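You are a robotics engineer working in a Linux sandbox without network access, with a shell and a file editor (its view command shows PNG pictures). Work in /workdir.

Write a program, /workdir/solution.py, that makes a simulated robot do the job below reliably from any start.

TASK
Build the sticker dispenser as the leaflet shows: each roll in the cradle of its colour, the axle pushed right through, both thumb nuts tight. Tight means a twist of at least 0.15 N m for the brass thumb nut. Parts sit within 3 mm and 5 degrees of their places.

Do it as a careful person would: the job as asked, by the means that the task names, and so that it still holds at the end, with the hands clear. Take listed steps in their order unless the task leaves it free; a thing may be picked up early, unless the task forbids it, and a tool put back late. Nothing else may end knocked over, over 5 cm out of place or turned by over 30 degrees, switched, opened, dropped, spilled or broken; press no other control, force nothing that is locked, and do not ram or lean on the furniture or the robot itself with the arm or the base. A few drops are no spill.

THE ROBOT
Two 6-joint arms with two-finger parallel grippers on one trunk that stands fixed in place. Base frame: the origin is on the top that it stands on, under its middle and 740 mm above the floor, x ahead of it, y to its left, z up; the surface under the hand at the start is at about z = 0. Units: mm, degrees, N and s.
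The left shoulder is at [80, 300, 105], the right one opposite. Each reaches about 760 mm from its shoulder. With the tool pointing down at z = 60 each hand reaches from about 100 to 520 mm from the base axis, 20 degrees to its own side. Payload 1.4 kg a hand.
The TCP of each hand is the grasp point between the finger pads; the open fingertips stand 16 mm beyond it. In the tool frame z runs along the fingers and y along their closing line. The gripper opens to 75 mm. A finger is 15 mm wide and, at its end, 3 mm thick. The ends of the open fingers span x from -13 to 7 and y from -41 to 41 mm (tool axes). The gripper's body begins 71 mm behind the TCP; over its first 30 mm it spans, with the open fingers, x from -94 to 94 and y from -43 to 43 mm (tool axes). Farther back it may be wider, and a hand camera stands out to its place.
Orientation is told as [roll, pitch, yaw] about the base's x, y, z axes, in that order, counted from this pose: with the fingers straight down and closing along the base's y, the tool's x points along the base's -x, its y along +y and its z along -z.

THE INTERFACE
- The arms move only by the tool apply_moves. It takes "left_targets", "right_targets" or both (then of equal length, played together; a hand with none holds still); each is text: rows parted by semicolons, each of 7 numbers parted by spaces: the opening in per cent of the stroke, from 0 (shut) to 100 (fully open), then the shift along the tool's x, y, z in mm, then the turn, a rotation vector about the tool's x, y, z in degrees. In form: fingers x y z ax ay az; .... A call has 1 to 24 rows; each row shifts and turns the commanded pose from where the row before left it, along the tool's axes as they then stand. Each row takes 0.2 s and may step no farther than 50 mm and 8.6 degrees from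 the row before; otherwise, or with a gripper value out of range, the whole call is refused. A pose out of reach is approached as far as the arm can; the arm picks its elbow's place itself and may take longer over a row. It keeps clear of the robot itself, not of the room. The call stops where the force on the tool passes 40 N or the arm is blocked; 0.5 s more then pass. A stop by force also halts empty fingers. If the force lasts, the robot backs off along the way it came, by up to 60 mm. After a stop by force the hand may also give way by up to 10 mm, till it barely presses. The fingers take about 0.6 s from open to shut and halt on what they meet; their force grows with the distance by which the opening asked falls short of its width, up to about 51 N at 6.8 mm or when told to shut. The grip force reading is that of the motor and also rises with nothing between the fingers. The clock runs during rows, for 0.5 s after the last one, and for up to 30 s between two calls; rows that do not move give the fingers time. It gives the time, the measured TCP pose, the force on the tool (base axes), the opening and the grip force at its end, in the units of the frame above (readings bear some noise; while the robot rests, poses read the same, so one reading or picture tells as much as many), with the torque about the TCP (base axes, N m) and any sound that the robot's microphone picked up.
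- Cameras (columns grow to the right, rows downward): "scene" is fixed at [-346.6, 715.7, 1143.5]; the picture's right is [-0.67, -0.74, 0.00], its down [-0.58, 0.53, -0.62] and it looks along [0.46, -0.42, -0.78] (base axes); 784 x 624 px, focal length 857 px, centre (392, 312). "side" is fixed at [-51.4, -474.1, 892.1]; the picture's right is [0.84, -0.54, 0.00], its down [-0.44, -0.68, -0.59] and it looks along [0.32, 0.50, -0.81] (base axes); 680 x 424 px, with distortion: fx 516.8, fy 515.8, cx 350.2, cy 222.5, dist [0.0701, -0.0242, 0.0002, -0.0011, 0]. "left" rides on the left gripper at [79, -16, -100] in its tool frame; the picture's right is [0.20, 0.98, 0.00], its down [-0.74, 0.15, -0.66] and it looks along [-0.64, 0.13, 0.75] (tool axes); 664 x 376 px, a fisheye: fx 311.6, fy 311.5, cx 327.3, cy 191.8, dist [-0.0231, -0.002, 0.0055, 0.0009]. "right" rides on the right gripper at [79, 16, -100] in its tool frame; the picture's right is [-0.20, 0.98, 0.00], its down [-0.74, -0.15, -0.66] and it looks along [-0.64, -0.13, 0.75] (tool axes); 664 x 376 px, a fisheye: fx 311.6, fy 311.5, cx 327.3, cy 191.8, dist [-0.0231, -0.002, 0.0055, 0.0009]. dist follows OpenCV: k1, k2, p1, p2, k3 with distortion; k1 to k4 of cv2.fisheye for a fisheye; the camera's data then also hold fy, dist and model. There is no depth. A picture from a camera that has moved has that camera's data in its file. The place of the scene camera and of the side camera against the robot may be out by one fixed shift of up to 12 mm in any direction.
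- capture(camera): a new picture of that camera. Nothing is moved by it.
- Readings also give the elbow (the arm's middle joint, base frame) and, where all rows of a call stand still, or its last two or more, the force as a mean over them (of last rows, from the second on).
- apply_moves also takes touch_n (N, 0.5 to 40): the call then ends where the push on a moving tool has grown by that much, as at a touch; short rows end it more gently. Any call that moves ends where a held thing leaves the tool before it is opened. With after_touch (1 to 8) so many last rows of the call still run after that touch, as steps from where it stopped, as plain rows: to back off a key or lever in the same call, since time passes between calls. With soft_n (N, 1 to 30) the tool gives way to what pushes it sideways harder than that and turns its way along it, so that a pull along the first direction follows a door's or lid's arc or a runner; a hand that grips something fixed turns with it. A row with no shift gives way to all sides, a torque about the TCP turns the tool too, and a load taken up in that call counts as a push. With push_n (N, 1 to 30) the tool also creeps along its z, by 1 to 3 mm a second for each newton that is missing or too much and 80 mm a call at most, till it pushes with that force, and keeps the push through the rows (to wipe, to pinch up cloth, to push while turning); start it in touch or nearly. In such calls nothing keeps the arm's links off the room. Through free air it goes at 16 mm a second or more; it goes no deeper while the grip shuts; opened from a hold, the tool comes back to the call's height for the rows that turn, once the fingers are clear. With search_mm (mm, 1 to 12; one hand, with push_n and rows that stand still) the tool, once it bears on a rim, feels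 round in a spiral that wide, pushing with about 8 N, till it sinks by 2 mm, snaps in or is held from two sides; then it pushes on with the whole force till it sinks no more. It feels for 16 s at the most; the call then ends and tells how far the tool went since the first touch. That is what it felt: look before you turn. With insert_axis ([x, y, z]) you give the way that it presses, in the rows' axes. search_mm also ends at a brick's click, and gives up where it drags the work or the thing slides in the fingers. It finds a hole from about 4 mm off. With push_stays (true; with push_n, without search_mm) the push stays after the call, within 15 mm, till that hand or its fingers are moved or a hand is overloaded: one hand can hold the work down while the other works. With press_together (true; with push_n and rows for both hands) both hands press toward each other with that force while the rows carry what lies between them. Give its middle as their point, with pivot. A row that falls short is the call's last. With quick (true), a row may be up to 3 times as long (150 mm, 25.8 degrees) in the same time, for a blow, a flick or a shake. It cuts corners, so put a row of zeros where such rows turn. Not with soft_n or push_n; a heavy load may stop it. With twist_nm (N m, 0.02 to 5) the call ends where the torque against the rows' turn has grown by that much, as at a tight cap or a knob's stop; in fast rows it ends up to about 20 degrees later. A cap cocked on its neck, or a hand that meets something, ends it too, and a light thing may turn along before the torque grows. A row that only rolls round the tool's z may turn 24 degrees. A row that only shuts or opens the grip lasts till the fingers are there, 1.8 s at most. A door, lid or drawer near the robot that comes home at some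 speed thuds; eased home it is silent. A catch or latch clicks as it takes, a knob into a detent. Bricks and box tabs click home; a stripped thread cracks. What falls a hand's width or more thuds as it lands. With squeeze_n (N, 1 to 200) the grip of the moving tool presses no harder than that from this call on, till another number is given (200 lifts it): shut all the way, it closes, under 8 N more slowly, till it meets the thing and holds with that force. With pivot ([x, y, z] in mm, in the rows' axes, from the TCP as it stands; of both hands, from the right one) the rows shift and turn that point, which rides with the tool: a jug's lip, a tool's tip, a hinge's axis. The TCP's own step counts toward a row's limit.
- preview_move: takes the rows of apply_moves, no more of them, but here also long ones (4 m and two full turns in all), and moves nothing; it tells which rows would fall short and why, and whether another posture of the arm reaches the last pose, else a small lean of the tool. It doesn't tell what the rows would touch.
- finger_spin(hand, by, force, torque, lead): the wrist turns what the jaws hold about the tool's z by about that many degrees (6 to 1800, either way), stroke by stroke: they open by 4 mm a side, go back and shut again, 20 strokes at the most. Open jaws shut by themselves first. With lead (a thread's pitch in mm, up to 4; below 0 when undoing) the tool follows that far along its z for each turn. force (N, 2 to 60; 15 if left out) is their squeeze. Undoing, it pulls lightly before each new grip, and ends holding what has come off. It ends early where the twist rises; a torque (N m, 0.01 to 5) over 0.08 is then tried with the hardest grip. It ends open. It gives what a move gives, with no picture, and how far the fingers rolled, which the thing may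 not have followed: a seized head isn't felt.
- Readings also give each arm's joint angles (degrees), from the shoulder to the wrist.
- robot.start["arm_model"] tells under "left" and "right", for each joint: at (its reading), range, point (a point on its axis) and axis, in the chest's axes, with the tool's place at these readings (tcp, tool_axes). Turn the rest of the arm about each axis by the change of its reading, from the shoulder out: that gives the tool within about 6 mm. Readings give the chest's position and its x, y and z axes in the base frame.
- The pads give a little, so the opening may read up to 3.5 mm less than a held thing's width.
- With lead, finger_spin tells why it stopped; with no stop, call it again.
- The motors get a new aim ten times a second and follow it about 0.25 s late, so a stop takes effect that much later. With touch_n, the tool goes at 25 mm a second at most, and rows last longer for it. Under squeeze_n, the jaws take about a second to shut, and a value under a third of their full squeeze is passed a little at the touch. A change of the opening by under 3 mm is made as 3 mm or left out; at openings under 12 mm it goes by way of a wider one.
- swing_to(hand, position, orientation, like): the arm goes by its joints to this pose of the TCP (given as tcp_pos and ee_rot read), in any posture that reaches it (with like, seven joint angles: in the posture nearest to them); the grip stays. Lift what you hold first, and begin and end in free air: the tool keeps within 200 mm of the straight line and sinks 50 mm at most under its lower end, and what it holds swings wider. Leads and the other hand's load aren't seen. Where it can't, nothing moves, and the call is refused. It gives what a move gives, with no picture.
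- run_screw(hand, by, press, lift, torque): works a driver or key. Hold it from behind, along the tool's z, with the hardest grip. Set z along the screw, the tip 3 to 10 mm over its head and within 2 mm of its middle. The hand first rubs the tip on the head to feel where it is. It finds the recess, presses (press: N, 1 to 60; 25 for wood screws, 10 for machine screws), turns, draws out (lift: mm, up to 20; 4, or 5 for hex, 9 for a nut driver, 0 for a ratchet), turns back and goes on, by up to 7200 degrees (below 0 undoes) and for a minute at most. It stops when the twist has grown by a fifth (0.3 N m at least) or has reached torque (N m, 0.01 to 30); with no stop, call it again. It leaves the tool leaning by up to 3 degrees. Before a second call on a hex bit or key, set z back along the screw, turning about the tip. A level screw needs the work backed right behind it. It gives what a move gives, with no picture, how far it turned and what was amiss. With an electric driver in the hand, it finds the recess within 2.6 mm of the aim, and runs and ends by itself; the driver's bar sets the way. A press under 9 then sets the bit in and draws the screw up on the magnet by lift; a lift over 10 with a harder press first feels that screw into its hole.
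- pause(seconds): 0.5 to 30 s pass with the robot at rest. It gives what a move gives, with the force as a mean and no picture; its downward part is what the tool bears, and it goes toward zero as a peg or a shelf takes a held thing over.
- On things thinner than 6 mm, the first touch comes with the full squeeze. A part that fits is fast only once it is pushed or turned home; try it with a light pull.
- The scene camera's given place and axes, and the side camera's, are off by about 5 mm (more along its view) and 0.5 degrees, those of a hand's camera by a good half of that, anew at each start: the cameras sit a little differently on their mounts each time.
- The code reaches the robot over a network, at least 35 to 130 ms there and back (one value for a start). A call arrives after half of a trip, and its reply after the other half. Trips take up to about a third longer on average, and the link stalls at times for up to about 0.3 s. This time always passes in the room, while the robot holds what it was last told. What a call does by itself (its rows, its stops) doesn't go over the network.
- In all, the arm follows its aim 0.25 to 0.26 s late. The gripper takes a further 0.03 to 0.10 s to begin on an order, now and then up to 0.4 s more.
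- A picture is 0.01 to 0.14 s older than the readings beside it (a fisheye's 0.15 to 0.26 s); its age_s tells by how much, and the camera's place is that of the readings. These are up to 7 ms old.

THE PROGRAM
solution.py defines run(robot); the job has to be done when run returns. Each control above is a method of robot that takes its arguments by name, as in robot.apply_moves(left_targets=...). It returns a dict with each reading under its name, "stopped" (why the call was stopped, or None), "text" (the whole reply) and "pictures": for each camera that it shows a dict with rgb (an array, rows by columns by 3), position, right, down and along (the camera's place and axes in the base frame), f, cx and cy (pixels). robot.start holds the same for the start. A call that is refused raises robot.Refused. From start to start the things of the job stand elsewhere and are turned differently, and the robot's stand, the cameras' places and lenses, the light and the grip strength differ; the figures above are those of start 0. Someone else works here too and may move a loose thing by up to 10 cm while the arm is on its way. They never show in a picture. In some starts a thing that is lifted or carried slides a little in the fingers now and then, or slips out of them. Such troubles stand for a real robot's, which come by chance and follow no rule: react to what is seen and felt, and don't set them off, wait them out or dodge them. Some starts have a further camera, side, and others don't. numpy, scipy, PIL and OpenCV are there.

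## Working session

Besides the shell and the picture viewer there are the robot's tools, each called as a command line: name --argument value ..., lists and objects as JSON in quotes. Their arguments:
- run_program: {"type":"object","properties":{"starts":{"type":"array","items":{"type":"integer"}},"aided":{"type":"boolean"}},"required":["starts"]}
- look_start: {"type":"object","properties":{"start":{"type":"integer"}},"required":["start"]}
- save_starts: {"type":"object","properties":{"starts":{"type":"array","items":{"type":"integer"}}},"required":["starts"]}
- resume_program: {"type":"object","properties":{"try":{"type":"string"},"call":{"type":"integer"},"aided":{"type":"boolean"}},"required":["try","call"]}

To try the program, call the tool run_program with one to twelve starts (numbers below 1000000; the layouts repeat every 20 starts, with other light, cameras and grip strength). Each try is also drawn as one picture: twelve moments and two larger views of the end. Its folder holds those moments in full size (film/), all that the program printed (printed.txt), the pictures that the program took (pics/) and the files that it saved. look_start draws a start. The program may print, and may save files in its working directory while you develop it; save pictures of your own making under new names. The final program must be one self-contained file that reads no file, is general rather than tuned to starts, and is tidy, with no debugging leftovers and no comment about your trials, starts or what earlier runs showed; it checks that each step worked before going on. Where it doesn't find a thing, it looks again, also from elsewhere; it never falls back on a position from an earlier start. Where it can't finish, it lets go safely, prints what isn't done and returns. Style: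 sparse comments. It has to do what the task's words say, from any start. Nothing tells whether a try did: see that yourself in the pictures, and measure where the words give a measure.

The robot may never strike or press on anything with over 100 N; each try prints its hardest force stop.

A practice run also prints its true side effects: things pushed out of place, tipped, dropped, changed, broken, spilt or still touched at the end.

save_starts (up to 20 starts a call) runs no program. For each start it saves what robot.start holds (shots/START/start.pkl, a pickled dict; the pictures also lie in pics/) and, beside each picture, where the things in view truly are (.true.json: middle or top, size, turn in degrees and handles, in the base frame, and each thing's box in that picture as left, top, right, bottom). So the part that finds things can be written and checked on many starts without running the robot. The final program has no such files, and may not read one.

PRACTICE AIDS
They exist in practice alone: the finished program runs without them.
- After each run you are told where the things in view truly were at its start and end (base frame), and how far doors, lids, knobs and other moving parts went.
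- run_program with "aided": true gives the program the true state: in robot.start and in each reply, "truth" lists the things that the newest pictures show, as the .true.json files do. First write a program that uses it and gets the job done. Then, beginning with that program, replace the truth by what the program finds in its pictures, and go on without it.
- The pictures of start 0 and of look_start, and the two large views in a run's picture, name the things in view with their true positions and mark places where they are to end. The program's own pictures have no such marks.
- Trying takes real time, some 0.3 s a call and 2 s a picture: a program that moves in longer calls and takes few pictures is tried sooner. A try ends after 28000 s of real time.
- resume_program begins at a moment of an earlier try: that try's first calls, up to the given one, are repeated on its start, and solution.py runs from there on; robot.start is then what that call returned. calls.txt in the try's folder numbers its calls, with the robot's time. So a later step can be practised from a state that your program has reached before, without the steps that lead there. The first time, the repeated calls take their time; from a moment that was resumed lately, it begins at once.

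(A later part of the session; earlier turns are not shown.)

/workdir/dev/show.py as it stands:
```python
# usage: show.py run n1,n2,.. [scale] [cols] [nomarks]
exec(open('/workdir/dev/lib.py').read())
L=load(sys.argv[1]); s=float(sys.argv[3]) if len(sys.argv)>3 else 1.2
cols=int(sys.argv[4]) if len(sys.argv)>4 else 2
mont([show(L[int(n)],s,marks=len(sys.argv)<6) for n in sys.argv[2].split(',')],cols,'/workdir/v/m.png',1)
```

```bash
cd /workdir && awk '/PLAN peel bar/{f=1} f' runs/038_start140/printed.txt | grep -vE "line err|travel|REPLY|shake" | cut -c1-170 | head -170
```

```text
PLAN peel bar left cost 1.0 final w 20 z [ 0.  0. -1.] [ 0.  0. -1.] 0.1s
[707] pic 119 left kit 0.73/270 [ 0.9  -0.17 -0.18 -0.23  0.12  0.01] 
  refit peel bar ok 0.90 n175 [-80.6 296.5  25.9] off 297.4 mm 0.5 deg
    opening 0 -> 19.2 50.0
[722] pic 120 left kit 0.79/164 [ 0.56  0.67  0.77 -0.04 -0.18  0.23] 
  held peel bar 0.81/87 v1 sure at [-1.3  0.4 30.4 -0.4 -0.1  0.3] hold [-0.5  0.   2.3] chg [ 0.  -0.3 -0.1]
[729] pic 121 right kit 0.65/321 [ 0.8  -0.57  0.35  0.06 -0.07 -0.18] 
  watch True
[729] pic 122 left kit 0.87/199 [-0.27  0.16 -0.16  0.03  0.04  0.01] 
[729] pic 123 right kit 0.68/546 [-0.09  0.46  0.1   0.01 -0.03  0.01] 
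  held peel bar 0.77/307 v2 sure at [-1.6  1.4 30.5 -0.3  0.3  0.3] hold [ 0.3 -0.   1.9] chg [ 0.9 -0.4  0. ]
[740] pic 124 left kit 0.88/190 [-0.4  -0.57 -0.1  -0.03  0.03 -0.08] 
[740] pic 125 right kit 0.65/331 [ 0.03  0.11  0.16  0.06 -0.05  0.08] 
  held peel bar 0.90/317 v2 sure at [-0.4 -1.2 18.  -0.   0.5 -0.2] hold [-0.1 -0.   1.9] chg [-0.4  0.1  0. ]
[744] pic 126 left kit 0.77/220 [-0.13 -0.44 -0.05 -0.04 -0.02 -0.05] 
[744] pic 127 right kit 0.63/321 [ 0.03  0.1   0.13  0.06 -0.04  0.07] 
  held peel bar 0.90/319 v2 sure at [ 0.2 -0.5 18.4  0.   0.4 -0.1] hold [-0.3  0.   2. ] chg [-0.2  0.  -0. ]
[747] pic 128 left kit 0.78/130 [ 0.54  0.29  0.27 -0.01  0.01  0.13] 
[747] pic 129 right kit 0.61/330 [-0.    0.11  0.15  0.05 -0.05  0.06] 
  held peel bar 0.78/135 v2 sure at [ 0.2  0.  -0.3 -0.2 -0.1  0.2] hold [-0.2  0.   2.1] chg [ 0.   0.1 -0.1]
    opening 28 -> 27.4 0.1
[751] pic 130 left kit 0.79/267 [ 0.1  -0.41 -0.18 -0.1   0.02  0.02] 
  refit peel bar ok 0.92 n152 [-62.1  -0.   39.8] off 0.8 mm 0.3 deg
    preview right 1 right hand would fall short: row 1 (row 1: the arm would meet the robot's body; short by 4.0 mm and 0.0 degrees; no clear posture reaches the last pos
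PLAN thumb nut 1 left cost 0.5 final w 22 z [ 0.01 -0.01 -1.  ] [ 0.  0. -1.] 0.1s
[764] pic 131 left kit 0.73/325 [ 0.6   0.57  0.71 -0.01  0.05  0.1 ] 
  refit thumb nut 1 ok 0.80 n73 [-133.3 -256.2   18. ] off 378.3 mm 1.1 deg
    opening 0 -> 20.0 23.5
[779] pic 132 left kit 0.71/166 [-0.35 -0.59  0.58 -0.11 -0.11 -0.14] 
  held thumb nut 1 0.65/31 v1 sure at [-0.5  1.1 24.7  0.7  0.  -0. ] hold [-0.7  0.1 10.4] chg [-0.  -0.7  0.2]
[790] pic 133 left kit 0.73/231 [ 0.4   0.13 -0.01 -0.03 -0.06  0.12] 
  held thumb nut 1 0.74/35 v1 sure at [ 0.4 -0.2 12.5 -0.1 -0.1  0. ] hold [-0.7  0.1 10.3] chg [ 0.  -0.1 -0. ]
[791] pic 134 left kit 0.71/183 [-0.12 -0.16  0.42 -0.02 -0.05 -0.06] 
  held thumb nut 1 0.93/44 v1 sure at [-0.  -0.3  5.3  0.   0.1  0. ] hold [-0.6  0.1 10.2] chg [ 0.1 -0.1  0.3]
    opening 34 -> 33.7 0.1
[796] pic 135 left kit 0.71/290 [ 0.22 -0.21 -0.23 -0.11 -0.01  0.09] 
  refit thumb nut 1 ok 0.83 n76 [-62.  113.7  54.8] off 5.4 mm 0.1 deg
[801] pic 136 left kit 0.70/370 [-0.18 -0.45  0.02  0.01  0.   -0.22] 
    opening 0 -> 20.0 51.1
WIND left False z 52.2 0.12
    opening 37 -> 36.6 0.0
[821] pic 137 left kit 0.60/266 [ 0.24 -0.46  0.15 -0.02 -0.05 -0.13] 
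    opening 0 -> 19.2 51.1
WIND left False z 53.5 0.08
    opening 37 -> 36.3 0.0
[840] pic 138 left kit 0.66/283 [ 0.17 -0.57  0.03 -0.08 -0.04 -0.11] 
    opening 0 -> 19.2 51.3
WIND left False z 53.3 0.1
    opening 37 -> 36.3 0.0
[858] pic 139 left kit 0.65/293 [ 0.08 -0.43  0.   -0.02 -0.04 -0.15] 
    opening 0 -> 19.6 51.1
WIND left False z 53.6 0.06
    opening 37 -> 36.3 0.1
[876] pic 140 left kit 0.64/303 [ 0.01 -0.23 -0.08 -0.03 -0.01 -0.08] 
    opening 0 -> 19.2 50.7
WIND left False z 52.7 0.08
    opening 37 -> 36.3 0.0
[895] pic 141 left kit 0.58/241 [ 0.05 -0.28  0.23  0.01 -0.04 -0.09] 
    opening 0 -> 19.2 51.0
WIND left False z 52.2 0.07
    opening 37 -> 36.3 0.1
[914] pic 142 left kit 0.60/304 [ 0.02 -0.11  0.05  0.03 -0.01 -0.13] 
    opening 0 -> 19.6 50.8
WIND left False z 51.0 0.09
    opening 37 -> 36.6 0.1
[935] pic 143 left kit 0.69/286 [-0.18 -0.61  0.05 -0.08 -0.02 -0.15] 
    opening 0 -> 19.2 50.8
WIND left False z 51.3 0.1
    opening 37 -> 36.3 0.1
[954] pic 144 left kit 0.59/308 [ 0.04 -0.16  0.06 -0.01 -0.03 -0.06] 
    opening 0 -> 19.2 50.9
WIND left False z 50.6 0.07
    opening 37 -> 36.3 0.1
[972] pic 145 left kit 0.62/311 [-0.18 -0.08  0.02  0.    0.03 -0.09] 
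    opening 0 -> 19.2 50.8
WIND left False z 50.0 0.09
    opening 37 -> 36.3 0.1
[991] pic 146 left kit 0.58/298 [-0.   -0.07  0.13  0.01 -0.03 -0.06] 
    opening 0 -> 19.2 51.1
WIND left False z 50.2 0.02
    opening 37 -> 36.3 0.1
[1010] pic 147 left kit 0.69/301 [ 0.02 -0.37 -0.06 -0.06 -0.04 -0.08] 
    opening 0 -> 19.2 51.2
WIND left False z 49.3 0.14
    opening 37 -> 36.3 0.1
[1029] pic 148 left kit 0.61/317 [ 0.02 -0.13 -0.06  0.01  0.01 -0.08] 
    opening 0 -> 19.2 51.1
WIND left True z 49.6 -0.09
    opening 37 -> 36.3 0.1
[1036] pic 149 left kit 0.69/280 [-0.11 -0.66  0.17 -0.09 -0.05 -0.19] 
    opening 0 -> 20.7 51.2
STRAIN left z 49.2 idle 0.09 most 0.28 turned 27
    opening 37 -> 36.3 0.0
[1047] pic 150 left kit 0.59/312 [-0.27  0.04 -0.02  0.02  0.05  0.  ] 
    opening 0 -> 20.7 51.1
STRAIN left z 49.2 idle 0.09 most 0.32 turned 31
    opening 37 -> 36.3 0.1
[1063] pic 151 left kit 0.68/635 [ 0.61  0.61 -0.21  0.03 -0.04  0.27] 
    preview left 1 left hand would fall short: row 1 (row 1: the arm would meet the other arm; short by 9.0 mm and 1.0 degrees; no clear posture reaches the last pose fro
    preview right 1 right hand would fall short: row 1 (row 1: the arm would meet the robot's body; short by 6.0 mm and 1.0 degrees; no clear posture reaches the last pos
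    preview right 1 right hand would fall short: row 1 (row 1: the arm would meet the robot's body; short by 6.0 mm and 1.0 degrees; no clear posture reaches the last pos
    preview left 1 left hand would fall short: row 1 (row 1: the arm would meet the other arm; short by 24.0 mm and 2.0 degrees; no clear posture reaches the last pose fr
    preview left 1 left hand would fall short: row 1 (row 1: the arm would meet the robot's body; short by 22.0 mm and 2.0 degrees; no clear posture reaches the last pose
PLAN thumb nut 2 right cost 10.4 via [ -55.   -255.     24.09] w 22 z [ 0.   -0.5  -0.87] [ 0.    0.67 -0.74] 1.0s
[1072] pic 152 right kit 0.82/109 [-0.26  0.62 -0.59  0.18  0.06 -0.06] 
  refit thumb nut 2 ok 0.67 n68 [-152.7 -351.5   10.5] off 257.2 mm 90.5 deg
    opening 0 -> 20.0 24.4
[1087] pic 153 right kit 0.55/270 [-0.85  0.36  0.27 -0.02  0.06  0.2 ] 
  held thumb nut 2 0.98/48 v1 sure at [   5.9 -142.2   -1.6  -48.4    0.4    0. ] hold [-2.8 -0.1 16.5] chg [-0.8 -2.   0. ]
[1089] pic 154 right kit 0.47/177 [ 0.11 -0.12  0.46 -0.1  -0.07 -0.05] 
  held thumb nut 2 0.94/46 v1 sure at [   6.4 -142.3  -15.2  -48.5    0.4    0. ] hold [-2.7 -0.2 16.3] chg [ 0.1 -0.2  0.1]
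[1092] pic 155 right kit 0.56/269 [-0.18 -0.13 -0.17  0.01  0.06 -0.04] 
  held thumb nut 2 0.81/40 v1 sure at [   5.7 -141.6  -25.7  -48.3    1.     0. ] hold [-2.6 -0.2 16. ] chg [ 0.1 -0.3  0.4]
    opening 29 -> 28.9 0.1
[1096] pic 156 right kit 0.59/304 [-0.55  0.54 -0.21 -0.    0.06  0.14] 
  refit thumb nut 2 ok 0.43 n56 [ -56.1 -251.6   24.7] off 139.9 mm 47.7 deg
[1100] pic 157 right kit 0.69/292 [ 0.15  0.19 -0.2   0.09  0.03 -0.16] 
[1104] pic 158 right kit 0.82/170 [ 0.36  0.36 -0.2   0.22 -0.02 -0.18] 
  study thumb nut 2 True [ -56.38 -264.16   18.19]
PLAN thumb nut 2 right cost 0.1 final w 22 z [-0.    0.01 -1.  ] [ 0.  0. -1.] 0.1s
[1109] pic 159 right kit 0.78/390 [-0.31  0.12 -0.16 -0.22 -0.05  0.18] 
  refit thumb nut 2 ok 0.75 n70 [ -56.7 -264.1   18.4] off 153.3 mm 0.5 deg
    opening 0 -> 20.7 22.6
[1119] pic 160 right kit 0.84/224 [-0.16 -0.36  0.01 -0.01  0.04 -0.12] 
  held thumb nut 2 0.88/44 v1 sure at [-2.1 -0.3 25.   0.1  0.3 -0. ] hold [-0.9  0.  10. ] chg [-0.  -0.3  0.2]
[1130] pic 161 right kit 0.77/182 [-0.28  0.71  0.09  0.09 -0.1   0.09] 
  held thumb nut 2 0.86/43 v1 sure at [-0.8  0.5 12.3 -0.  -0.   0. ] hold [-0.9  0.1  9.9] chg [ 0.  -0.1  0.1]
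[1139] pic 162 right kit 0.81/224 [-0.04 -0.23 -0.12 -0.04 -0.01 -0.02] 
  held thumb nut 2 0.85/42 v1 sure at [-0.2 -0.7 12.3 -0.2 -0.1 -0. ] hold [-0.9  0.1  9.9] chg [ 0.  -0.1 -0. ]
[1142] pic 163 right kit 0.78/200 [-0.17  0.26  0.07 -0.   -0.06  0.08] 
  held thumb nut 2 0.87/44 v1 sure at [ 0.   0.  11.5 -0.1 -0.1  0. ] hold [-0.8  0.1  9.8] chg [ 0.1 -0.1  0. ]
[1144] pic 164 right kit 0.81/203 [-0.12 -0.36  0.05 -0.08  0.01 -0.  ] 
  held thumb nut 2 0.86/43 v1 sure at [-0.3 -0.4  2.7  0.1 -0.2  0. ] hold [-0.8  0.1  9.8] chg [0. 0. 0.]
    opening 34 -> 34.0 0.0
[1148] pic 165 right kit 0.73/232 [ 0.4   0.14 -0.21  0.07 -0.03 -0.07] 
  refit thumb nut 2 ok 0.74 n69 [ -62.6 -115.6   51.7] off 2.8 mm 0.1 deg
[1158] pic 166 left kit 0.77/227 [0.52 0.61 0.22 0.03 0.05 0.14] 
Trying again: the thumb nut 2 slid down its stud, so it has to be turned over.
    opening 37 -> 36.3 0.0
PLAN thumb nut 2 right cost 11.8 via [ -55.   -255.     22.95] w 22 z [ 0.78  0.45 -0.42] [ 0.23 -0.42 -0.88] 2.4s
  LOOSEN ('right', 0.016)
  LOOSEN ('right', 0.064)
[1174] pic 167 right kit 0.51/253 [ 1.31  0.16  0.13  0.08 -0.33  0.03] 
  refit thumb nut 2 ok 0.72 n32 [ -62.8 -114.4   48.9] off 1.0 mm 0.4 deg
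Trying again: the right arm halted: stopped in row 2 (right hand): the held thing left the tool; the commanded pose is now the measured one.
    opening 14.0 -> 14.1 0.1
[1195] pic 168 left kit 0.70/179 [ 0.75  0.54  0.4  -0.01 -0.01  0.18] 
  refit thumb nut 2 ok 0.71 n62 [ -59.8 -113.1   49.2] off 2.4 mm 0.6 deg
Trying again: the thumb nut 2 slid down its stud, so it has to be turned over.
    opening 37 -> 36.3 0.0
PLAN thumb nut 2 right cost 0.2 final w 22 z [-0.01  0.01 -1.  ] [ 0.  0. -1.] 0.1s
[1209] pic 169 right kit 0.82/202 [-1.16 -1.59  1.03 -0.4   0.13 -0.46] 
  refit thumb nut 2 ok 0.76 n71 [ -59.7 -113.1   49.2] off 2.5 mm 0.6 deg
    opening 0 -> 21.1 23.2
[1219] pic 170 right kit 0.78/194 [-1.84  1.19 -0.28  0.11  0.07  0.32] 
  held thumb nut 2 0.80/43 v1 sure at [-2.1  2.3 24.3 -0.1  0.2  0. ] hold [-0.9  0.  10. ] chg [-0.2 -0.3  0.3]
[1229] pic 171 right kit 0.80/194 [-0.45  0.27 -0.15  0.02 -0.02  0.03] 
  held thumb nut 2 0.86/45 v1 sure at [-0.2 -0.5 11.5 -0.3  0.1  0. ] hold [-0.9  0.1 10.1] chg [-0.   0.   0.2]
[1231] pic 172 right kit 0.77/157 [ 0.22 -0.58  0.3  -0.07 -0.01 -0.02] 
  held thumb nut 2 0.83/43 v1 sure at [-0.2 -0.2  8.5  0.1 -0.2 -0. ] hold [-1.   0.1 10. ] chg [-0.1 -0.1 -0.2]
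[1234] pic 173 right kit 0.74/211 [ 0.2  -0.21  0.03 -0.01  0.   -0.01] 
  held thumb nut 2 0.86/45 v1 sure at [-0.2 -0.2  8.5  0.4 -0.4 -0. ] hold [-1.   0.1 10. ] chg [ 0.  -0.  -0.1]
[1243] pic 174 right kit 0.77/191 [-0.28  0.22 -0.16  0.01  0.01  0.03] 
  held thumb nut 2 0.82/43 v1 sure at [-0.1  0.3 12.  -0.1 -0.   0. ] hold [-0.9  0.1  9.9] chg [ 0.1 -0.1  0.1]
[1245] pic 175 right kit 0.73/222 [-0.13 -0.05  0.18 -0.02  0.01  0.05] 
  held thumb nut 2 0.87/45 v1 sure at [-0.1  0.5  8.4  0.1 -0.2  0. ] hold [-0.9  0.1  9.9] chg [-0.  -0.  -0.1]
[1248] pic 176 right kit 0.78/204 [ 0.33 -0.38 -0.12 -0.02  0.01 -0.12] 
  held thumb nut 2 0.87/45 v1 sure at [-0.   0.4  8.5  0.6 -0.4  0. ] hold [-1.   0.1 10. ] chg [-0.  0. -0.]
[1256] pic 177 left kit 0.68/238 [-0.39 -2.08  2.59 -0.84  0.21 -0.11] 
  watch True
```

```bash
cd /workdir && awk '/\[1256\] pic 177/{f=1} f' runs/038_start140/printed.txt | grep -vE "line err|travel|REPLY|shake|preview" | cut -c1-170 | head -90; python dev/show.py 038_start140 160,162,164,165,166,167,168,169,172 0.65 3
```

```text
[1256] pic 177 left kit 0.68/238 [-0.39 -2.08  2.59 -0.84  0.21 -0.11] 
  watch True
[1256] pic 178 right kit 0.66/172 [ 0.25  0.28 -0.04  0.08 -0.06 -0.01] 
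  LOOSEN ('left', 0.016)
[1256] pic 179 left kit 0.63/378 [-0.74 -0.59  0.46 -0.19 -0.05  0.02] 
  held thumb nut 2 0.89/57 v2 sure at [ 0.4  0.7 12.1  0.5 -0.5  0. ] hold [-0.7  0.1  9.6] chg [ 0.3 -0.3  0.1]
[1261] pic 180 right kit 0.74/214 [-0.21  0.15 -0.12  0.01 -0.    0.01] 
[1261] pic 181 left kit 0.59/510 [-0.12 -0.08 -0.25  0.03  0.01  0.05] 
  held thumb nut 2 0.88/56 v2 sure at [-0.1  0.6 12.1 -0.  -0.  -0. ] hold [-0.6  0.1  9.5] chg [ 0.1 -0.1  0. ]
[1264] pic 182 right kit 0.80/216 [-0.55 -0.06  0.17 -0.03  0.02  0.07] 
[1264] pic 183 left kit 0.60/542 [-0.05 -0.01 -0.26  0.03  0.    0.03] 
  held thumb nut 2 0.87/54 v2 sure at [-0.1  0.5  9.1  0.2 -0.2 -0. ] hold [-0.4  0.2  9.2] chg [ 0.2 -0.3 -0.1]
[1268] pic 184 right kit 0.75/204 [-0.23  0.1   0.07  0.   -0.02  0.06] 
[1268] pic 185 left kit 0.61/546 [-0.09 -0.03 -0.28  0.05  0.01  0.03] 
  held thumb nut 2 0.89/55 v2 sure at [-0.1  0.3  9.2  0.6 -0.5 -0. ] hold [-0.4  0.2  9.1] chg [-0.  -0.  -0.1]
[1270] pic 186 right kit 0.68/184 [-0.01  0.45 -0.04  0.1  -0.06  0.03] 
[1270] pic 187 left kit 0.63/558 [-0.13 -0.04 -0.26  0.05  0.02  0.02] 
  held thumb nut 2 0.89/56 v2 sure at [ 0.4  1.  13.3  0.4 -0.4 -0. ] hold [-0.6  0.1  9.4] chg [-0.1  0.2  0. ]
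[1274] pic 188 right kit 0.76/217 [-0.21 -0.06 -0.19 -0.04  0.04  0.03] 
  LOOSEN ('left', 0.016)
[1274] pic 189 left kit 0.65/548 [-0.33 -0.04 -0.41  0.09 -0.02  0.02] 
  held thumb nut 2 0.84/53 v2 sure at [-0.1 -0.  12.  -0.1 -0.1 -0. ] hold [-0.5  0.1  9.3] chg [ 0.  -0.1 -0. ]
[1276] pic 190 right kit 0.72/205 [-0.16 -0.18  0.2  -0.03 -0.    0.01] 
[1276] pic 191 left kit 0.62/564 [-0.08 -0.02 -0.06  0.    0.02  0.01] 
  held thumb nut 2 0.90/56 v2 sure at [-0.1 -0.1  9.1  0.  -0.1 -0. ] hold [-0.4  0.2  9. ] chg [ 0.1 -0.2 -0. ]
[1280] pic 192 right kit 0.77/216 [-0.25  0.02 -0.11 -0.01  0.03  0.02] 
[1280] pic 193 left kit 0.60/550 [-0.13 -0.03 -0.09  0.02  0.02  0.01] 
  held thumb nut 2 0.88/55 v2 sure at [-0.2 -0.3  9.2  0.6 -0.5  0. ] hold [-0.4  0.2  9. ] chg [ 0.  -0.  -0.1]
[1285] pic 194 right kit 0.71/217 [-0.1   0.15 -0.24  0.03  0.03 -0.  ] 
[1285] pic 195 left kit 0.61/559 [-0.12 -0.06 -0.19  0.03  0.02  0.01] 
  held thumb nut 2 0.84/52 v2 sure at [-0.3  0.6 12.6  0.1  0.1  0. ] hold [-0.4  0.2  9.1] chg [-0.   0.1  0. ]
[1288] pic 196 right kit 0.75/202 [ 0.14 -0.27  0.17 -0.03 -0.01 -0.02] 
[1288] pic 197 left kit 0.64/548 [-0.13 -0.05 -0.17  0.04  0.    0.01] 
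  held thumb nut 2 0.83/52 v2 sure at [-0.5  0.3  9.1  0.4 -0.1  0. ] hold [-0.4  0.2  9. ] chg [ 0.1 -0.1 -0.1]
[1291] pic 198 right kit 0.76/206 [-0.21  0.11  0.09 -0.01 -0.01  0.07] 
[1291] pic 199 left kit 0.61/549 [-0.11 -0.04 -0.21  0.04  0.02  0.01] 
  held thumb nut 2 0.83/51 v2 sure at [-0.4  0.   9.4  0.5 -0.4  0. ] hold [-0.3  0.2  8.9] chg [ 0.1 -0.1 -0.1]
Trying again: the thumb nut 2 does not sit down.
    opening 75.5 -> 75.1 0.0
[1305] pic 200 right kit 0.67/222 [ 0.28  0.25 -0.5   0.07  0.03 -0.1 ] 
  held thumb nut 2 0.82/43 v1 sure at [ 0.1  0.7 33.6  0.7 -0.5  0. ] hold [-0.4  0.2  9.1] chg [-0.1  0.2  0.1]
[1310] pic 201 right kit 0.73/536 [ 0.04  0.17 -0.36 -0.1   0.01  0.04] 
  held thumb nut 2 0.88/44 v1 sure at [-50.2 -46.   -7.3   0.4  -0.9   0. ] hold [-0.3  0.2  9.7] chg [ 0.2  0.6 -1. ]
[1312] pic 202 right kit 0.60/438 [ 0.21 -0.    0.07 -0.04 -0.07 -0.07] 
  held thumb nut 2 0.90/45 v1 sure at [-50.2 -46.3 -19.5   0.2  -0.7  -0. ] hold [-0.4  0.2  9.8] chg [-0.1  0.1 -0.4]
[1315] pic 203 right kit 0.62/486 [0.08 0.08 0.05 0.01 0.01 0.01] 
  held thumb nut 2 0.73/36 v1 sure at [-50.9 -47.3 -31.1  -0.4  -0.2  -0. ] hold [-0.3  0.1  9.8] chg [ 0.  -0.   0.1]
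    opening 34 -> 33.7 0.1
[1318] pic 204 right kit 0.60/442 [ 0.17  0.46 -0.38  0.06 -0.03 -0.03] 
  refit thumb nut 2 ok 0.76 n71 [-113.1 -161.8   18.4] off 76.5 mm 0.3 deg
    opening 34 -> 33.7 0.0
PLAN thumb nut 2 right cost 0.8 final w 22 z [ 0.   -0.01 -1.  ] [ 0.  0. -1.] 0.1s
[1331] pic 205 right kit 0.63/555 [ 0.83 -0.45 -0.18 -0.06  0.05 -0.28] 
  refit thumb nut 2 ok 0.85 n78 [-113.2 -161.6   18.5] off 76.5 mm 0.5 deg
    opening 0 -> 20.7 22.9
[1342] pic 206 right kit 0.77/428 [-0.44  0.21  0.11 -0.    0.04  0.01] 
  held thumb nut 2 0.89/44 v1 sure at [-1.9  0.6 25.5  0.5 -0.5  0. ] hold [-1.5  0.1 10.1] chg [-0.4 -0.6 -0.4]
[1350] pic 207 right kit 0.60/314 [ 0.29  0.28  0.07  0.09  0.   -0.06] 
  held thumb nut 2 0.90/45 v1 sure at [ 0.4  0.4 12.2  0.4 -0.2 -0. ] hold [-1.5  0.1 10.1] chg [-0.1  0.  -0.2]
[1352] pic 208 right kit 0.59/378 [ 0.17 -0.02  0.12 -0.   -0.02 -0.01] 
  held thumb nut 2 0.86/43 v1 sure at [ 1.   0.9  3.4  0.7 -0.5 -0. ] hold [-1.8  0.1  9.9] chg [-0.2 -0.2 -0.2]
    opening 34 -> 33.7 0.1
[1356] pic 209 right kit 0.66/410 [ 0.02  0.59 -0.44  0.03 -0.02  0.07] 
  refit thumb nut 2 ok 0.82 n76 [ -62.  -114.    52.2] off 2.8 mm 0.6 deg
[1366] pic 210 left kit 0.69/166 [ 0.78  1.01  0.9  -0.08  0.02  0.16] 
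Trying again: the thumb nut 2 slid down its stud, so it has to be turned over.
    opening 37 -> 37.0 0.0
PLAN thumb nut 2 right cost 12.8 via [ -55.   -255.     22.95] w 22 z [ 0.78  0.45 -0.42] [-0.   -0.42 -0.91] 2.2s
[1382] pic 211 right kit 0.50/259 [ 0.46  0.1   0.46  0.08 -0.12 -0.02] 
  refit thumb nut 2 ok 0.73 n32 [ -61.1 -113.3   49.1] off 1.2 mm 0.5 deg
Trying again: the right arm halted: stopped in row 2 (right hand): the held thing left the tool; the commanded pose is now the measured one.
    opening 14.0 -> 14.1 0.1
[1402] pic 212 left kit 0.69/172 [ 0.56  0.71  0.43 -0.02  0.03  0.1 ] 
  refit thumb nut 2 ok 0.76 n71 [ -57.3 -112.1   49.2] off 5.1 mm 0.5 deg
Trying again: the thumb nut 2 slid down its stud, so it has to be turned over.
Stopped: the thumb nut 2 could not be put in its place.
    opening 37 -> 37.0 0.2
Not done: thumb nut 2.
END 1411
kit [275.05  86.06   0.  ]
real 1767s cpu 122s pics 212
                                                                                                                                                                          
```

View /workdir/v/m.png

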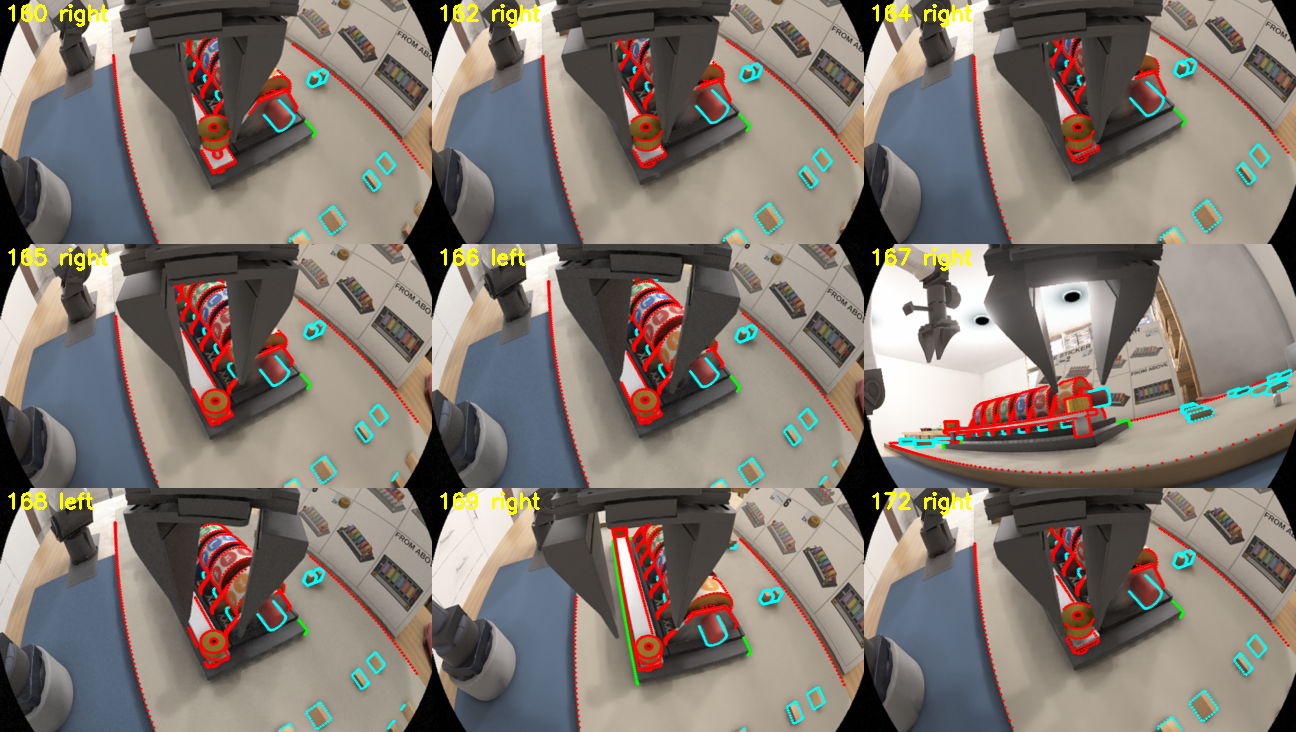

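```bash
cd /workdir && for f in $(grep -l "turned over" runs/0[23][0-9]_*/printed.txt); do echo "== $f"; awk '/turned over/{f=1} f' $f | grep -E "^PLAN|Trying|Stopped|built|Not done|BASE SLID" | cut -c1-150 | head -12; done | tail -120
```

```text
== runs/028_start65/printed.txt
Trying again: the thumb nut 1 slid down its stud, so it has to be turned over.
PLAN thumb nut 1 left cost 5.3 via [ -55.   -255.     24.05] w 22 z [ 0.38 -0.66 -0.64] [-0.45 -0.38 -0.81] 2.6s
PLAN thumb nut 1 right cost 2.1 via [ -55.   -255.     23.15] w 22 z [ 0.63 -0.   -0.78] [-0.24  0.2  -0.95] 0.4s
PLAN thumb nut 1 left cost 0.5 final w 22 z [-0.01 -0.01 -1.  ] [ 0.  0. -1.] 0.1s
PLAN thumb nut 2 left cost 9.1 via [ -55.   -255.     24.05] w 22 z [-0.21 -0.73 -0.65] [-0.45 -0.38 -0.81] 1.0s
Trying again: the left arm halted: out of reach.
Trying again: the left arm halted: out of reach.
Trying again: the left arm halted: out of reach.
Trying again: the left arm halted: out of reach.
Trying again: the left arm halted: out of reach.
Trying again: the left arm halted: out of reach.
Trying again: the left arm halted: out of reach.
== runs/029_start100/printed.txt
Trying again: the thumb nut 2 slid down its stud, so it has to be turned over.
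PLAN thumb nut 2 right cost 11.8 via [ -55.   -255.     22.95] w 22 z [ 0.78  0.45 -0.42] [ 0.23 -0.42 -0.88] 2.6s
Trying again: the thumb nut 2 slipped out.
PLAN thumb nut 2 left cost 4.7 via [ -55.   -255.     22.95] w 22 z [ 0.61  0.09 -0.79] [-0.   -0.42 -0.91] 1.5s
PLAN thumb nut 2 right cost 2.1 via [ -55.   -255.     23.15] w 22 z [-0.    0.64 -0.77] [-0.26  0.   -0.97] 0.5s
PLAN thumb nut 2 right cost 0.2 final w 22 z [ 0.02  0.02 -1.  ] [ 0.  0. -1.] 0.1s
The dispenser is built.
== runs/029_start76/printed.txt
Trying again: the thumb nut 2 slid down its stud, so it has to be turned over.
PLAN thumb nut 2 right cost 16.6 via [ -55.   -345.     22.95] w 22 z [ 0.88 -0.23 -0.42] [-0.42 -0.23 -0.88] 2.0s
PLAN thumb nut 2 right cost 2.1 via [ -55.   -255.     23.15] w 22 z [ 0.65 -0.02 -0.76] [-0.26  0.   -0.97] 0.3s
PLAN thumb nut 2 right cost 0.2 final w 22 z [ 0.01  0.01 -1.  ] [ 0.  0. -1.] 0.1s
The dispenser is built.
== runs/031_start108/printed.txt
Trying again: the thumb nut 1 slid down its stud, so it has to be turned over.
PLAN thumb nut 1 left cost 4.5 via [ -55.   -255.     24.05] w 22 z [ 0.38 -0.66 -0.64] [-0.45 -0.38 -0.81] 1.2s
PLAN thumb nut 1 right cost 2.3 via [ -55.   -345.     23.15] w 22 z [ 0.66  0.   -0.75] [ 0.    0.26 -0.97] 0.3s
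PLAN thumb nut 1 left cost 1.7 final w 22 z [ 0.17 -0.01 -0.98] [ 0.    0.17 -0.98] 0.1s
PLAN thumb nut 2 right cost 0.9 final w 22 z [ 0.14  0.13 -0.98] [ 0.    0.17 -0.98] 0.2s
The dispenser is built.
== runs/032_start103/printed.txt
Trying again: the thumb nut 2 slid down its stud, so it has to be turned over.
PLAN thumb nut 2 right cost 17.0 via [ -55.   -255.     22.95] w 22 z [ 0.78  0.45 -0.42] [ 0.23 -0.42 -0.88] 4.7s
PLAN thumb nut 2 right cost 2.3 via [ -55.   -345.     23.15] w 22 z [ 0.01  0.66 -0.75] [ 0.    0.26 -0.97] 1.0s
PLAN thumb nut 2 right cost 0.5 final w 22 z [-0.   -0.02 -1.  ] [ 0.  0. -1.] 0.1s
The dispenser is built.
== runs/032_start111/printed.txt
Trying again: the thumb nut 1 slid down its stud, so it has to be turned over.
PLAN thumb nut 1 right cost 14.7 via [ -55.   -255.     22.95] w 22 z [ 0.78  0.45 -0.42] [-0.   -0.42 -0.91] 4.9s
PLAN thumb nut 1 right cost 2.7 via [  40.   -180.     23.15] w 22 z [ 0.    0.66 -0.76] [-0.17  0.38 -0.91] 1.0s
PLAN thumb nut 1 right cost 0.3 via [-112.    0.   18.] w 22 z [-0.    0.01 -1.  ] [ 0.  0. -1.] 0.8s
PLAN thumb nut 1 left cost 0.1 final w 22 z [ 0.  0. -1.] [ 0.  0. -1.] 0.2s
PLAN thumb nut 2 right cost 0.2 final w 22 z [ 0.01 -0.01 -1.  ] [ 0.  0. -1.] 0.2s
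The dispenser is built.
== runs/032_start116/printed.txt
Trying again: the thumb nut 2 slid down its stud, so it has to be turned over.
PLAN thumb nut 2 right cost 17.2 via [ -55.   -345.     22.95] w 22 z [ 0.88 -0.23 -0.42] [-0.42 -0.23 -0.88] 3.4s
PLAN thumb nut 2 right cost 2.2 via [ -55.   -345.     23.15] w 22 z [ 0.66 -0.01 -0.75] [-0.26  0.   -0.97] 0.6s
PLAN thumb nut 2 right cost 0.1 final w 22 z [ 0.01 -0.01 -1.  ] [ 0.  0. -1.] 0.1s
The dispenser is built.
== runs/033_start120/printed.txt
Trying again: the thumb nut 2 slid down its stud, so it has to be turned over.
PLAN thumb nut 2 right cost 17.3 via [ -55.   -255.     22.95] w 22 z [ 0.78  0.45 -0.42] [ 0.23 -0.42 -0.88] 2.8s
PLAN thumb nut 2 right cost 2.3 via [  40.   -340.     23.15] w 22 z [ 0.    0.65 -0.76] [ 0.    0.26 -0.97] 0.6s
PLAN thumb nut 2 right cost 0.4 final w 22 z [-0.   -0.01 -1.  ] [ 0.  0. -1.] 0.1s
The dispenser is built.
== runs/033_start128/printed.txt
Trying again: the thumb nut 1 slid down its stud, so it has to be turned over.
PLAN thumb nut 1 left cost 4.4 via [ -55.   -255.     24.05] w 22 z [ 0.54 -0.54 -0.64] [-0.45 -0.38 -0.81] 1.3s
PLAN thumb nut 1 right cost 2.3 via [ -55.   -255.     23.15] w 22 z [ 0.65  0.01 -0.76] [-0.24  0.2  -0.95] 0.5s
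PLAN thumb nut 1 left cost 0.6 final w 22 z [ 0.    0.01 -1.  ] [ 0.  0. -1.] 0.1s
PLAN thumb nut 2 right cost 0.9 final w 22 z [ 0.05  0.17 -0.98] [ 0.04  0.17 -0.98] 0.2s
The dispenser is built.
== runs/033_start136/printed.txt
Trying again: the thumb nut 2 slid down its stud, so it has to be turned over.
PLAN thumb nut 2 right cost 17.3 via [ -55.   -345.     22.95] w 22 z [ 0.88 -0.23 -0.42] [-0.42 -0.23 -0.88] 1.9s
PLAN thumb nut 2 right cost 2.3 via [ -55.   -345.     23.15] w 22 z [ 0.67  0.02 -0.74] [-0.26  0.   -0.97] 0.3s
PLAN thumb nut 2 right cost 0.2 final w 22 z [ 0.01 -0.02 -1.  ] [ 0.  0. -1.] 0.1s
The dispenser is built.
== runs/038_start140/printed.txt
Trying again: the thumb nut 2 slid down its stud, so it has to be turned over.
PLAN thumb nut 2 right cost 11.8 via [ -55.   -255.     22.95] w 22 z [ 0.78  0.45 -0.42] [ 0.23 -0.42 -0.88] 2.4s
Trying again: the right arm halted: stopped in row 2 (right hand): the held thing left the tool; the commanded pose is now the measured one.
Trying again: the thumb nut 2 slid down its stud, so it has to be turned over.
PLAN thumb nut 2 right cost 0.2 final w 22 z [-0.01  0.01 -1.  ] [ 0.  0. -1.] 0.1s
Trying again: the thumb nut 2 does not sit down.
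PLAN thumb nut 2 right cost 0.8 final w 22 z [ 0.   -0.01 -1.  ] [ 0.  0. -1.] 0.1s
Trying again: the thumb nut 2 slid down its stud, so it has to be turned over.
PLAN thumb nut 2 right cost 12.8 via [ -55.   -255.     22.95] w 22 z [ 0.78  0.45 -0.42] [-0.   -0.42 -0.91] 2.2s
Trying again: the right arm halted: stopped in row 2 (right hand): the held thing left the tool; the commanded pose is now the measured one.
Trying again: the thumb nut 2 slid down its stud, so it has to be turned over.
Stopped: the thumb nut 2 could not be put in its place.
```

```bash
cd /workdir && sed -n '/\[1174\] pic 167/,/\[1209\] pic 169/p' runs/038_start140/printed.txt | cut -c1-200; cat src/f_arm.py
```

```text
[1174] pic 167 right kit 0.51/253 [ 1.31  0.16  0.13  0.08 -0.33  0.03] 
  refit thumb nut 2 ok 0.72 n32 [ -62.8 -114.4   48.9] off 1.0 mm 0.4 deg
    line err [ 0.  -2.2 -4.6 -1.3  0.  -0.1] F [-2.2, -0.9, 2.3]
    line err [ 0.2 -1.3 -0.7 -0.2  0.1  0.1] F [-2.1, -0.2, -0.4]
    line err [-2.   0.8 -1.6 -0.3  0.3  0.2] F [-3.4, -1.5, 2.7]
    REPLY stopped in row 2 (right hand): the held thing left the tool; the commanded pose is now the measured one ['stopped in row 2 (right hand): the held thing left the tool; the commanded pose is n
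Trying again: the right arm halted: stopped in row 2 (right hand): the held thing left the tool; the commanded pose is now the measured one.
    opening 14.0 -> 14.1 0.1
    line err [ 0.4  0.2 -0.1  0.3  0.   0.2] F [2.3, 0.7, -3.3]
  [1190] travel right [-20. -20.  95.  80.   0.   0.] err [ 2.2 -0.3 -1.8 -0.   0.4 -0.2]
  [1195] travel left [-60.  16.  91.  69.  -2. 112.] err [ 1.6 -1.7  1.  -0.5 -0.2 -0.1]
[1195] pic 168 left kit 0.70/179 [ 0.75  0.54  0.4  -0.01 -0.01  0.18] 
  refit thumb nut 2 ok 0.71 n62 [ -59.8 -113.1   49.2] off 2.4 mm 0.6 deg
Trying again: the thumb nut 2 slid down its stud, so it has to be turned over.
    opening 37 -> 36.3 0.0
    line err [-0.7  0.  -1.2 -0.  -0.  -0. ] F [-2.8, 4.5, -4.0]
  [1204] travel left [ 20. -20.  95.  80.   0.   0.] err [-3.6 -0.3 -1.2  0.2  0.6 -0.2]
PLAN thumb nut 2 right cost 0.2 final w 22 z [-0.01  0.01 -1.  ] [ 0.  0. -1.] 0.1s
  [1209] travel right [61. 18. 89. 75.  2. 31.] err [ 0.4 -0.1  0.5  0.1  0.2 -0. ]
[1209] pic 169 right kit 0.82/202 [-1.16 -1.59  1.03 -0.4   0.13 -0.46] 


# ---------------------------------------------------------------- one arm

class Trouble(Exception):
    """A step did not work; the caller may look again and retry."""


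class Arm:
    STROKE = 75.5
    SHAKE = np.array([1, 1, -1, 1, -1, 1])

    def __init__(self, robot, side, belief):
        self.robot, self.side, self.belief = robot, side, belief
        s = 1 if side == 'left' else -1
        axes = np.array([(0.2029 * s, 0.9792, 0), (-0.7385, 0.153 * s, -0.6566), (-0.643, 0.1333 * s, 0.7542)]).T
        self.mount = pose((78.6, -16.3 * s, -100), Rotation.from_matrix(axes).as_matrix())
        self.fingers = [(build_finger(way, way != s), way) for way in (1, -1)]
        self.finger_skins = [(np.vstack([finger.skin(3.5, 10, 16), HEEL * (1, way, 1)]), way) for finger, way in self.fingers]
        self.palm_skin = np.vstack([PALM.skin(16), CAMERA_BODY.skin(14)])
        self.droop = np.zeros(6)
        self.heading = np.zeros(6)
        self.q = None
        self.note(robot.start)
        self.lens = {**robot.start['pictures'][side], 'rgb': np.zeros_like(robot.start['pictures'][side]['rgb'])}
        self.command, self.opening = self.reading, self.width
        self.part = self.grip = self.hold = None
        self.sure, self.shunned = True, []
        self.balance = np.ones(3)

    def note(self, reply):
        self.reply = reply
        self.reading = pose(reply[self.side + '_tcp_pos'], attitude(*reply[self.side + '_ee_rot']))
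        self.width = reply[self.side + '_width']
        q = joints(self.side, self.reading)
        if self.q is not None:
            self.belief.drift(self.side, abs(q - self.q))
            self.droop *= np.exp(-abs(q - self.q).max() / 25)
        self.q = q

    @property
    def T(self):
        return self.belief.frames(self.side, self.q)[-1]

    def aim(self, T):
        return self.belief.readings(self.side, T)[0]

    def solids(self, T, width):
        return [(finger, T @ pose((0, way * width / 2, 0))) for finger, way in self.fingers] + [(PALM, T)]

    def skin(self, width, load=False):
        """Points on the hand and on what it holds, and the extra berth that each needs."""
        hand = np.vstack([skin + (0, way * width / 2, 0) for skin, way in self.finger_skins] + [self.palm_skin])
        held = act(self.hold, self.part.skin) if load and self.part else np.zeros((0, 3))
        return np.vstack([hand, held]), np.r_[np.clip(-(hand[:, 2] + 25) / 12, 0, 5), np.zeros(len(held))]

    def _send(self, poses, **options):
        """Plays the poses; True if the twist given among the options ended the move."""
        for first in range(0, len(poses), 24):
            rows = []
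            for T in poses[first:first + 24]:
                step = gap(np.eye(4), inv(self.command) @ T).round(4)
                self.command = self.command @ nudge(step)
                rows.append(self.row(step))
            try:
                self.note(self.robot.apply_moves(**{self.side + '_targets': ';'.join(rows)}, **options))
                halt = self.reply['stopped'] or ('out of reach' if 'out of reach' in self.reply['text'] else None)
            except self.robot.Refused as refusal:
                halt = str(refusal)
            short = gap(self.command, self.reading)
            if halt:
                self.command, self.heading = self.reading, np.zeros(6)
            if self.part and not self.holding():
                raise Trouble(f'the {self.part.name} slipped out')
            if halt and 'twist_nm' in options and 'torque grew' in halt:
                return True
            if halt == 'out of reach' and norm(short[:3]) < 10 and norm(short[3:]) < 5:
                self.sync()
            elif halt:
                raise Trouble(f'the {self.side} arm halted: {halt}')
        return False

    def holding(self):
        return self.width > self.part.grip_width - max(1.2, min(6, self.part.grip_width / 3))

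    def touches(self, hold):
        """Whether the pads would touch the part if it sat in the hand like this."""
        x, y, z = act(hold, self.part.skin).T
        return ((abs(y) > self.width / 2 - 2) & (abs(z - 2) < 16) & (x < 9) & (x > z - 24)).any()

    @staticmethod
    def lag(q):
        """By how much friction holds each joint behind its command."""
        return np.array([0.22, 0.51 + 0.06 * abs(Belief.loads(q)[0]), 0.54, 0.37, 0.34, 0.37])

    def drive(self, qs, **options):
        poses, last = [], self.command
        for q in qs:
            sag = np.eye(6)[1] * (0.04 * Belief.loads(q)[0] + 0.15 * bool(self.part))
            T = chain(self.side, np.clip(q - sag - self.droop, LOWEST - 1, HIGHEST + 1))[-1]
            step = gap(last, T)
            n = int(max(norm(step[:3]) / 49, norm(step[3:]) / 8.5)) + 1
            poses += [moved(last, step * (k + 1) / n) for k in range(n)]
            last = T
        return self._send(poses, **options)

    def follow(self, qs, rest=0):
        """Goes through the joint readings, leading each joint by what its friction holds back."""
        led, last = [], self.q
        for q in qs:
            self.heading = np.clip(self.heading + (q - last) / 0.35, -1, 1)
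            led.append(q + self.lag(q) * self.heading)
            last = q
        self.drive(led + led[-1:] * rest)

    def line(self, T, pace=6.0, rest=0):
        """A straight move at so many millimetres a row."""
        start = self.T
        step = gap(start, T)
        shares = eased(max(norm(step[:3]) / pace, norm(step[3:]) / 4))
        self.follow([self.aim(moved(start, step * share)) for share in shares], rest)

    def shake(self, T, size=1.0, rows=12):
        """Swings the command about T less and less, which leaves each joint in the middle of its friction."""
        q = self.aim(T)
        sizes = np.r_[np.linspace(2.3 * size, 0.4, rows - 1) * (-1.0) ** np.arange(rows - 1), 0]
        self.drive([q + s * self.SHAKE * (self.lag(q) + 0.05) for s in sizes])
        self.belief.drift(self.side, np.array([0.5, 0, 0, 0, 0, 0]))
        self.heading = np.zeros(6)
        return q - self.q

    def miss(self, T, within, points):
        """How far the tool's points are from where they are at T, in units of the tolerance."""
        return max((abs(act(T, points) - act(self.T, points)) / within).max(), norm(gap(self.T, T)[3:]) / 1.2)

    def settle(self, T, within, points=(0, 0, 0), tries=3):
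        """Brings the tool to T in free air."""
        if self.miss(T, np.maximum(within, 3), points) > 1:
            self.line(T)
        for _ in range(tries):
            if self.miss(T, within, points) > 1:
                self.droop = np.clip(self.droop - 0.5 * self.shake(T), -1.5, 1.5)

    def sync(self):
        """Relative moves let the robot's commanded pose stray from the one kept here; a swing on the spot sets it anew."""
        rot = Rotation.from_matrix(self.command[:3, :3] @ DOWN).as_euler('xyz', degrees=True)
        with contextlib.suppress(self.robot.Refused):
            self.note(self.robot.swing_to(hand=self.side, position=self.command[:3, 3].tolist(), orientation=rot.tolist(),
                                          like=self.reply[self.side + '_joint angles']))

    def row(self, step):
        return ' '.join(f'{v:.4f}' for v in (min(100, 100 * self.opening / self.STROKE), *step))

    def preview(self, qs):
        """What the robot says of a way through the joint readings."""
        poses = [self.command] + [chain(self.side, q)[-1] for q in qs[::-1][::len(qs) // 24 + 1][::-1]]
        rows = [self.row(gap(np.eye(4), inv(A) @ B)) for A, B in zip(poses, poses[1:])]
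        try:
            return self.robot.preview_move(**{self.side + '_targets': ';'.join(rows)})['text']
        except self.robot.Refused:
            return ''

    def allowed(self, q):
        """Close to its own body, only the robot can tell whether it would go there."""
        text = self.preview([q]) if own_room(self.side, q) < 8 else ''
        return 'fall short' not in text or 'another posture' in text

    def set_opening(self, width, **options):
        self.opening = min(width, self.STROKE)
        self._send([self.command] * 2, **options)


def eased(rows):
    """Shares of the way after each row, for a move that speeds up and slows down."""
    n = int(np.ceil(rows + 1.2))
    speeds = np.minimum(np.minimum(np.arange(n) + 0.8, n - np.arange(n) - 0.4), 2)
    return np.cumsum(speeds) / speeds.sum()
```

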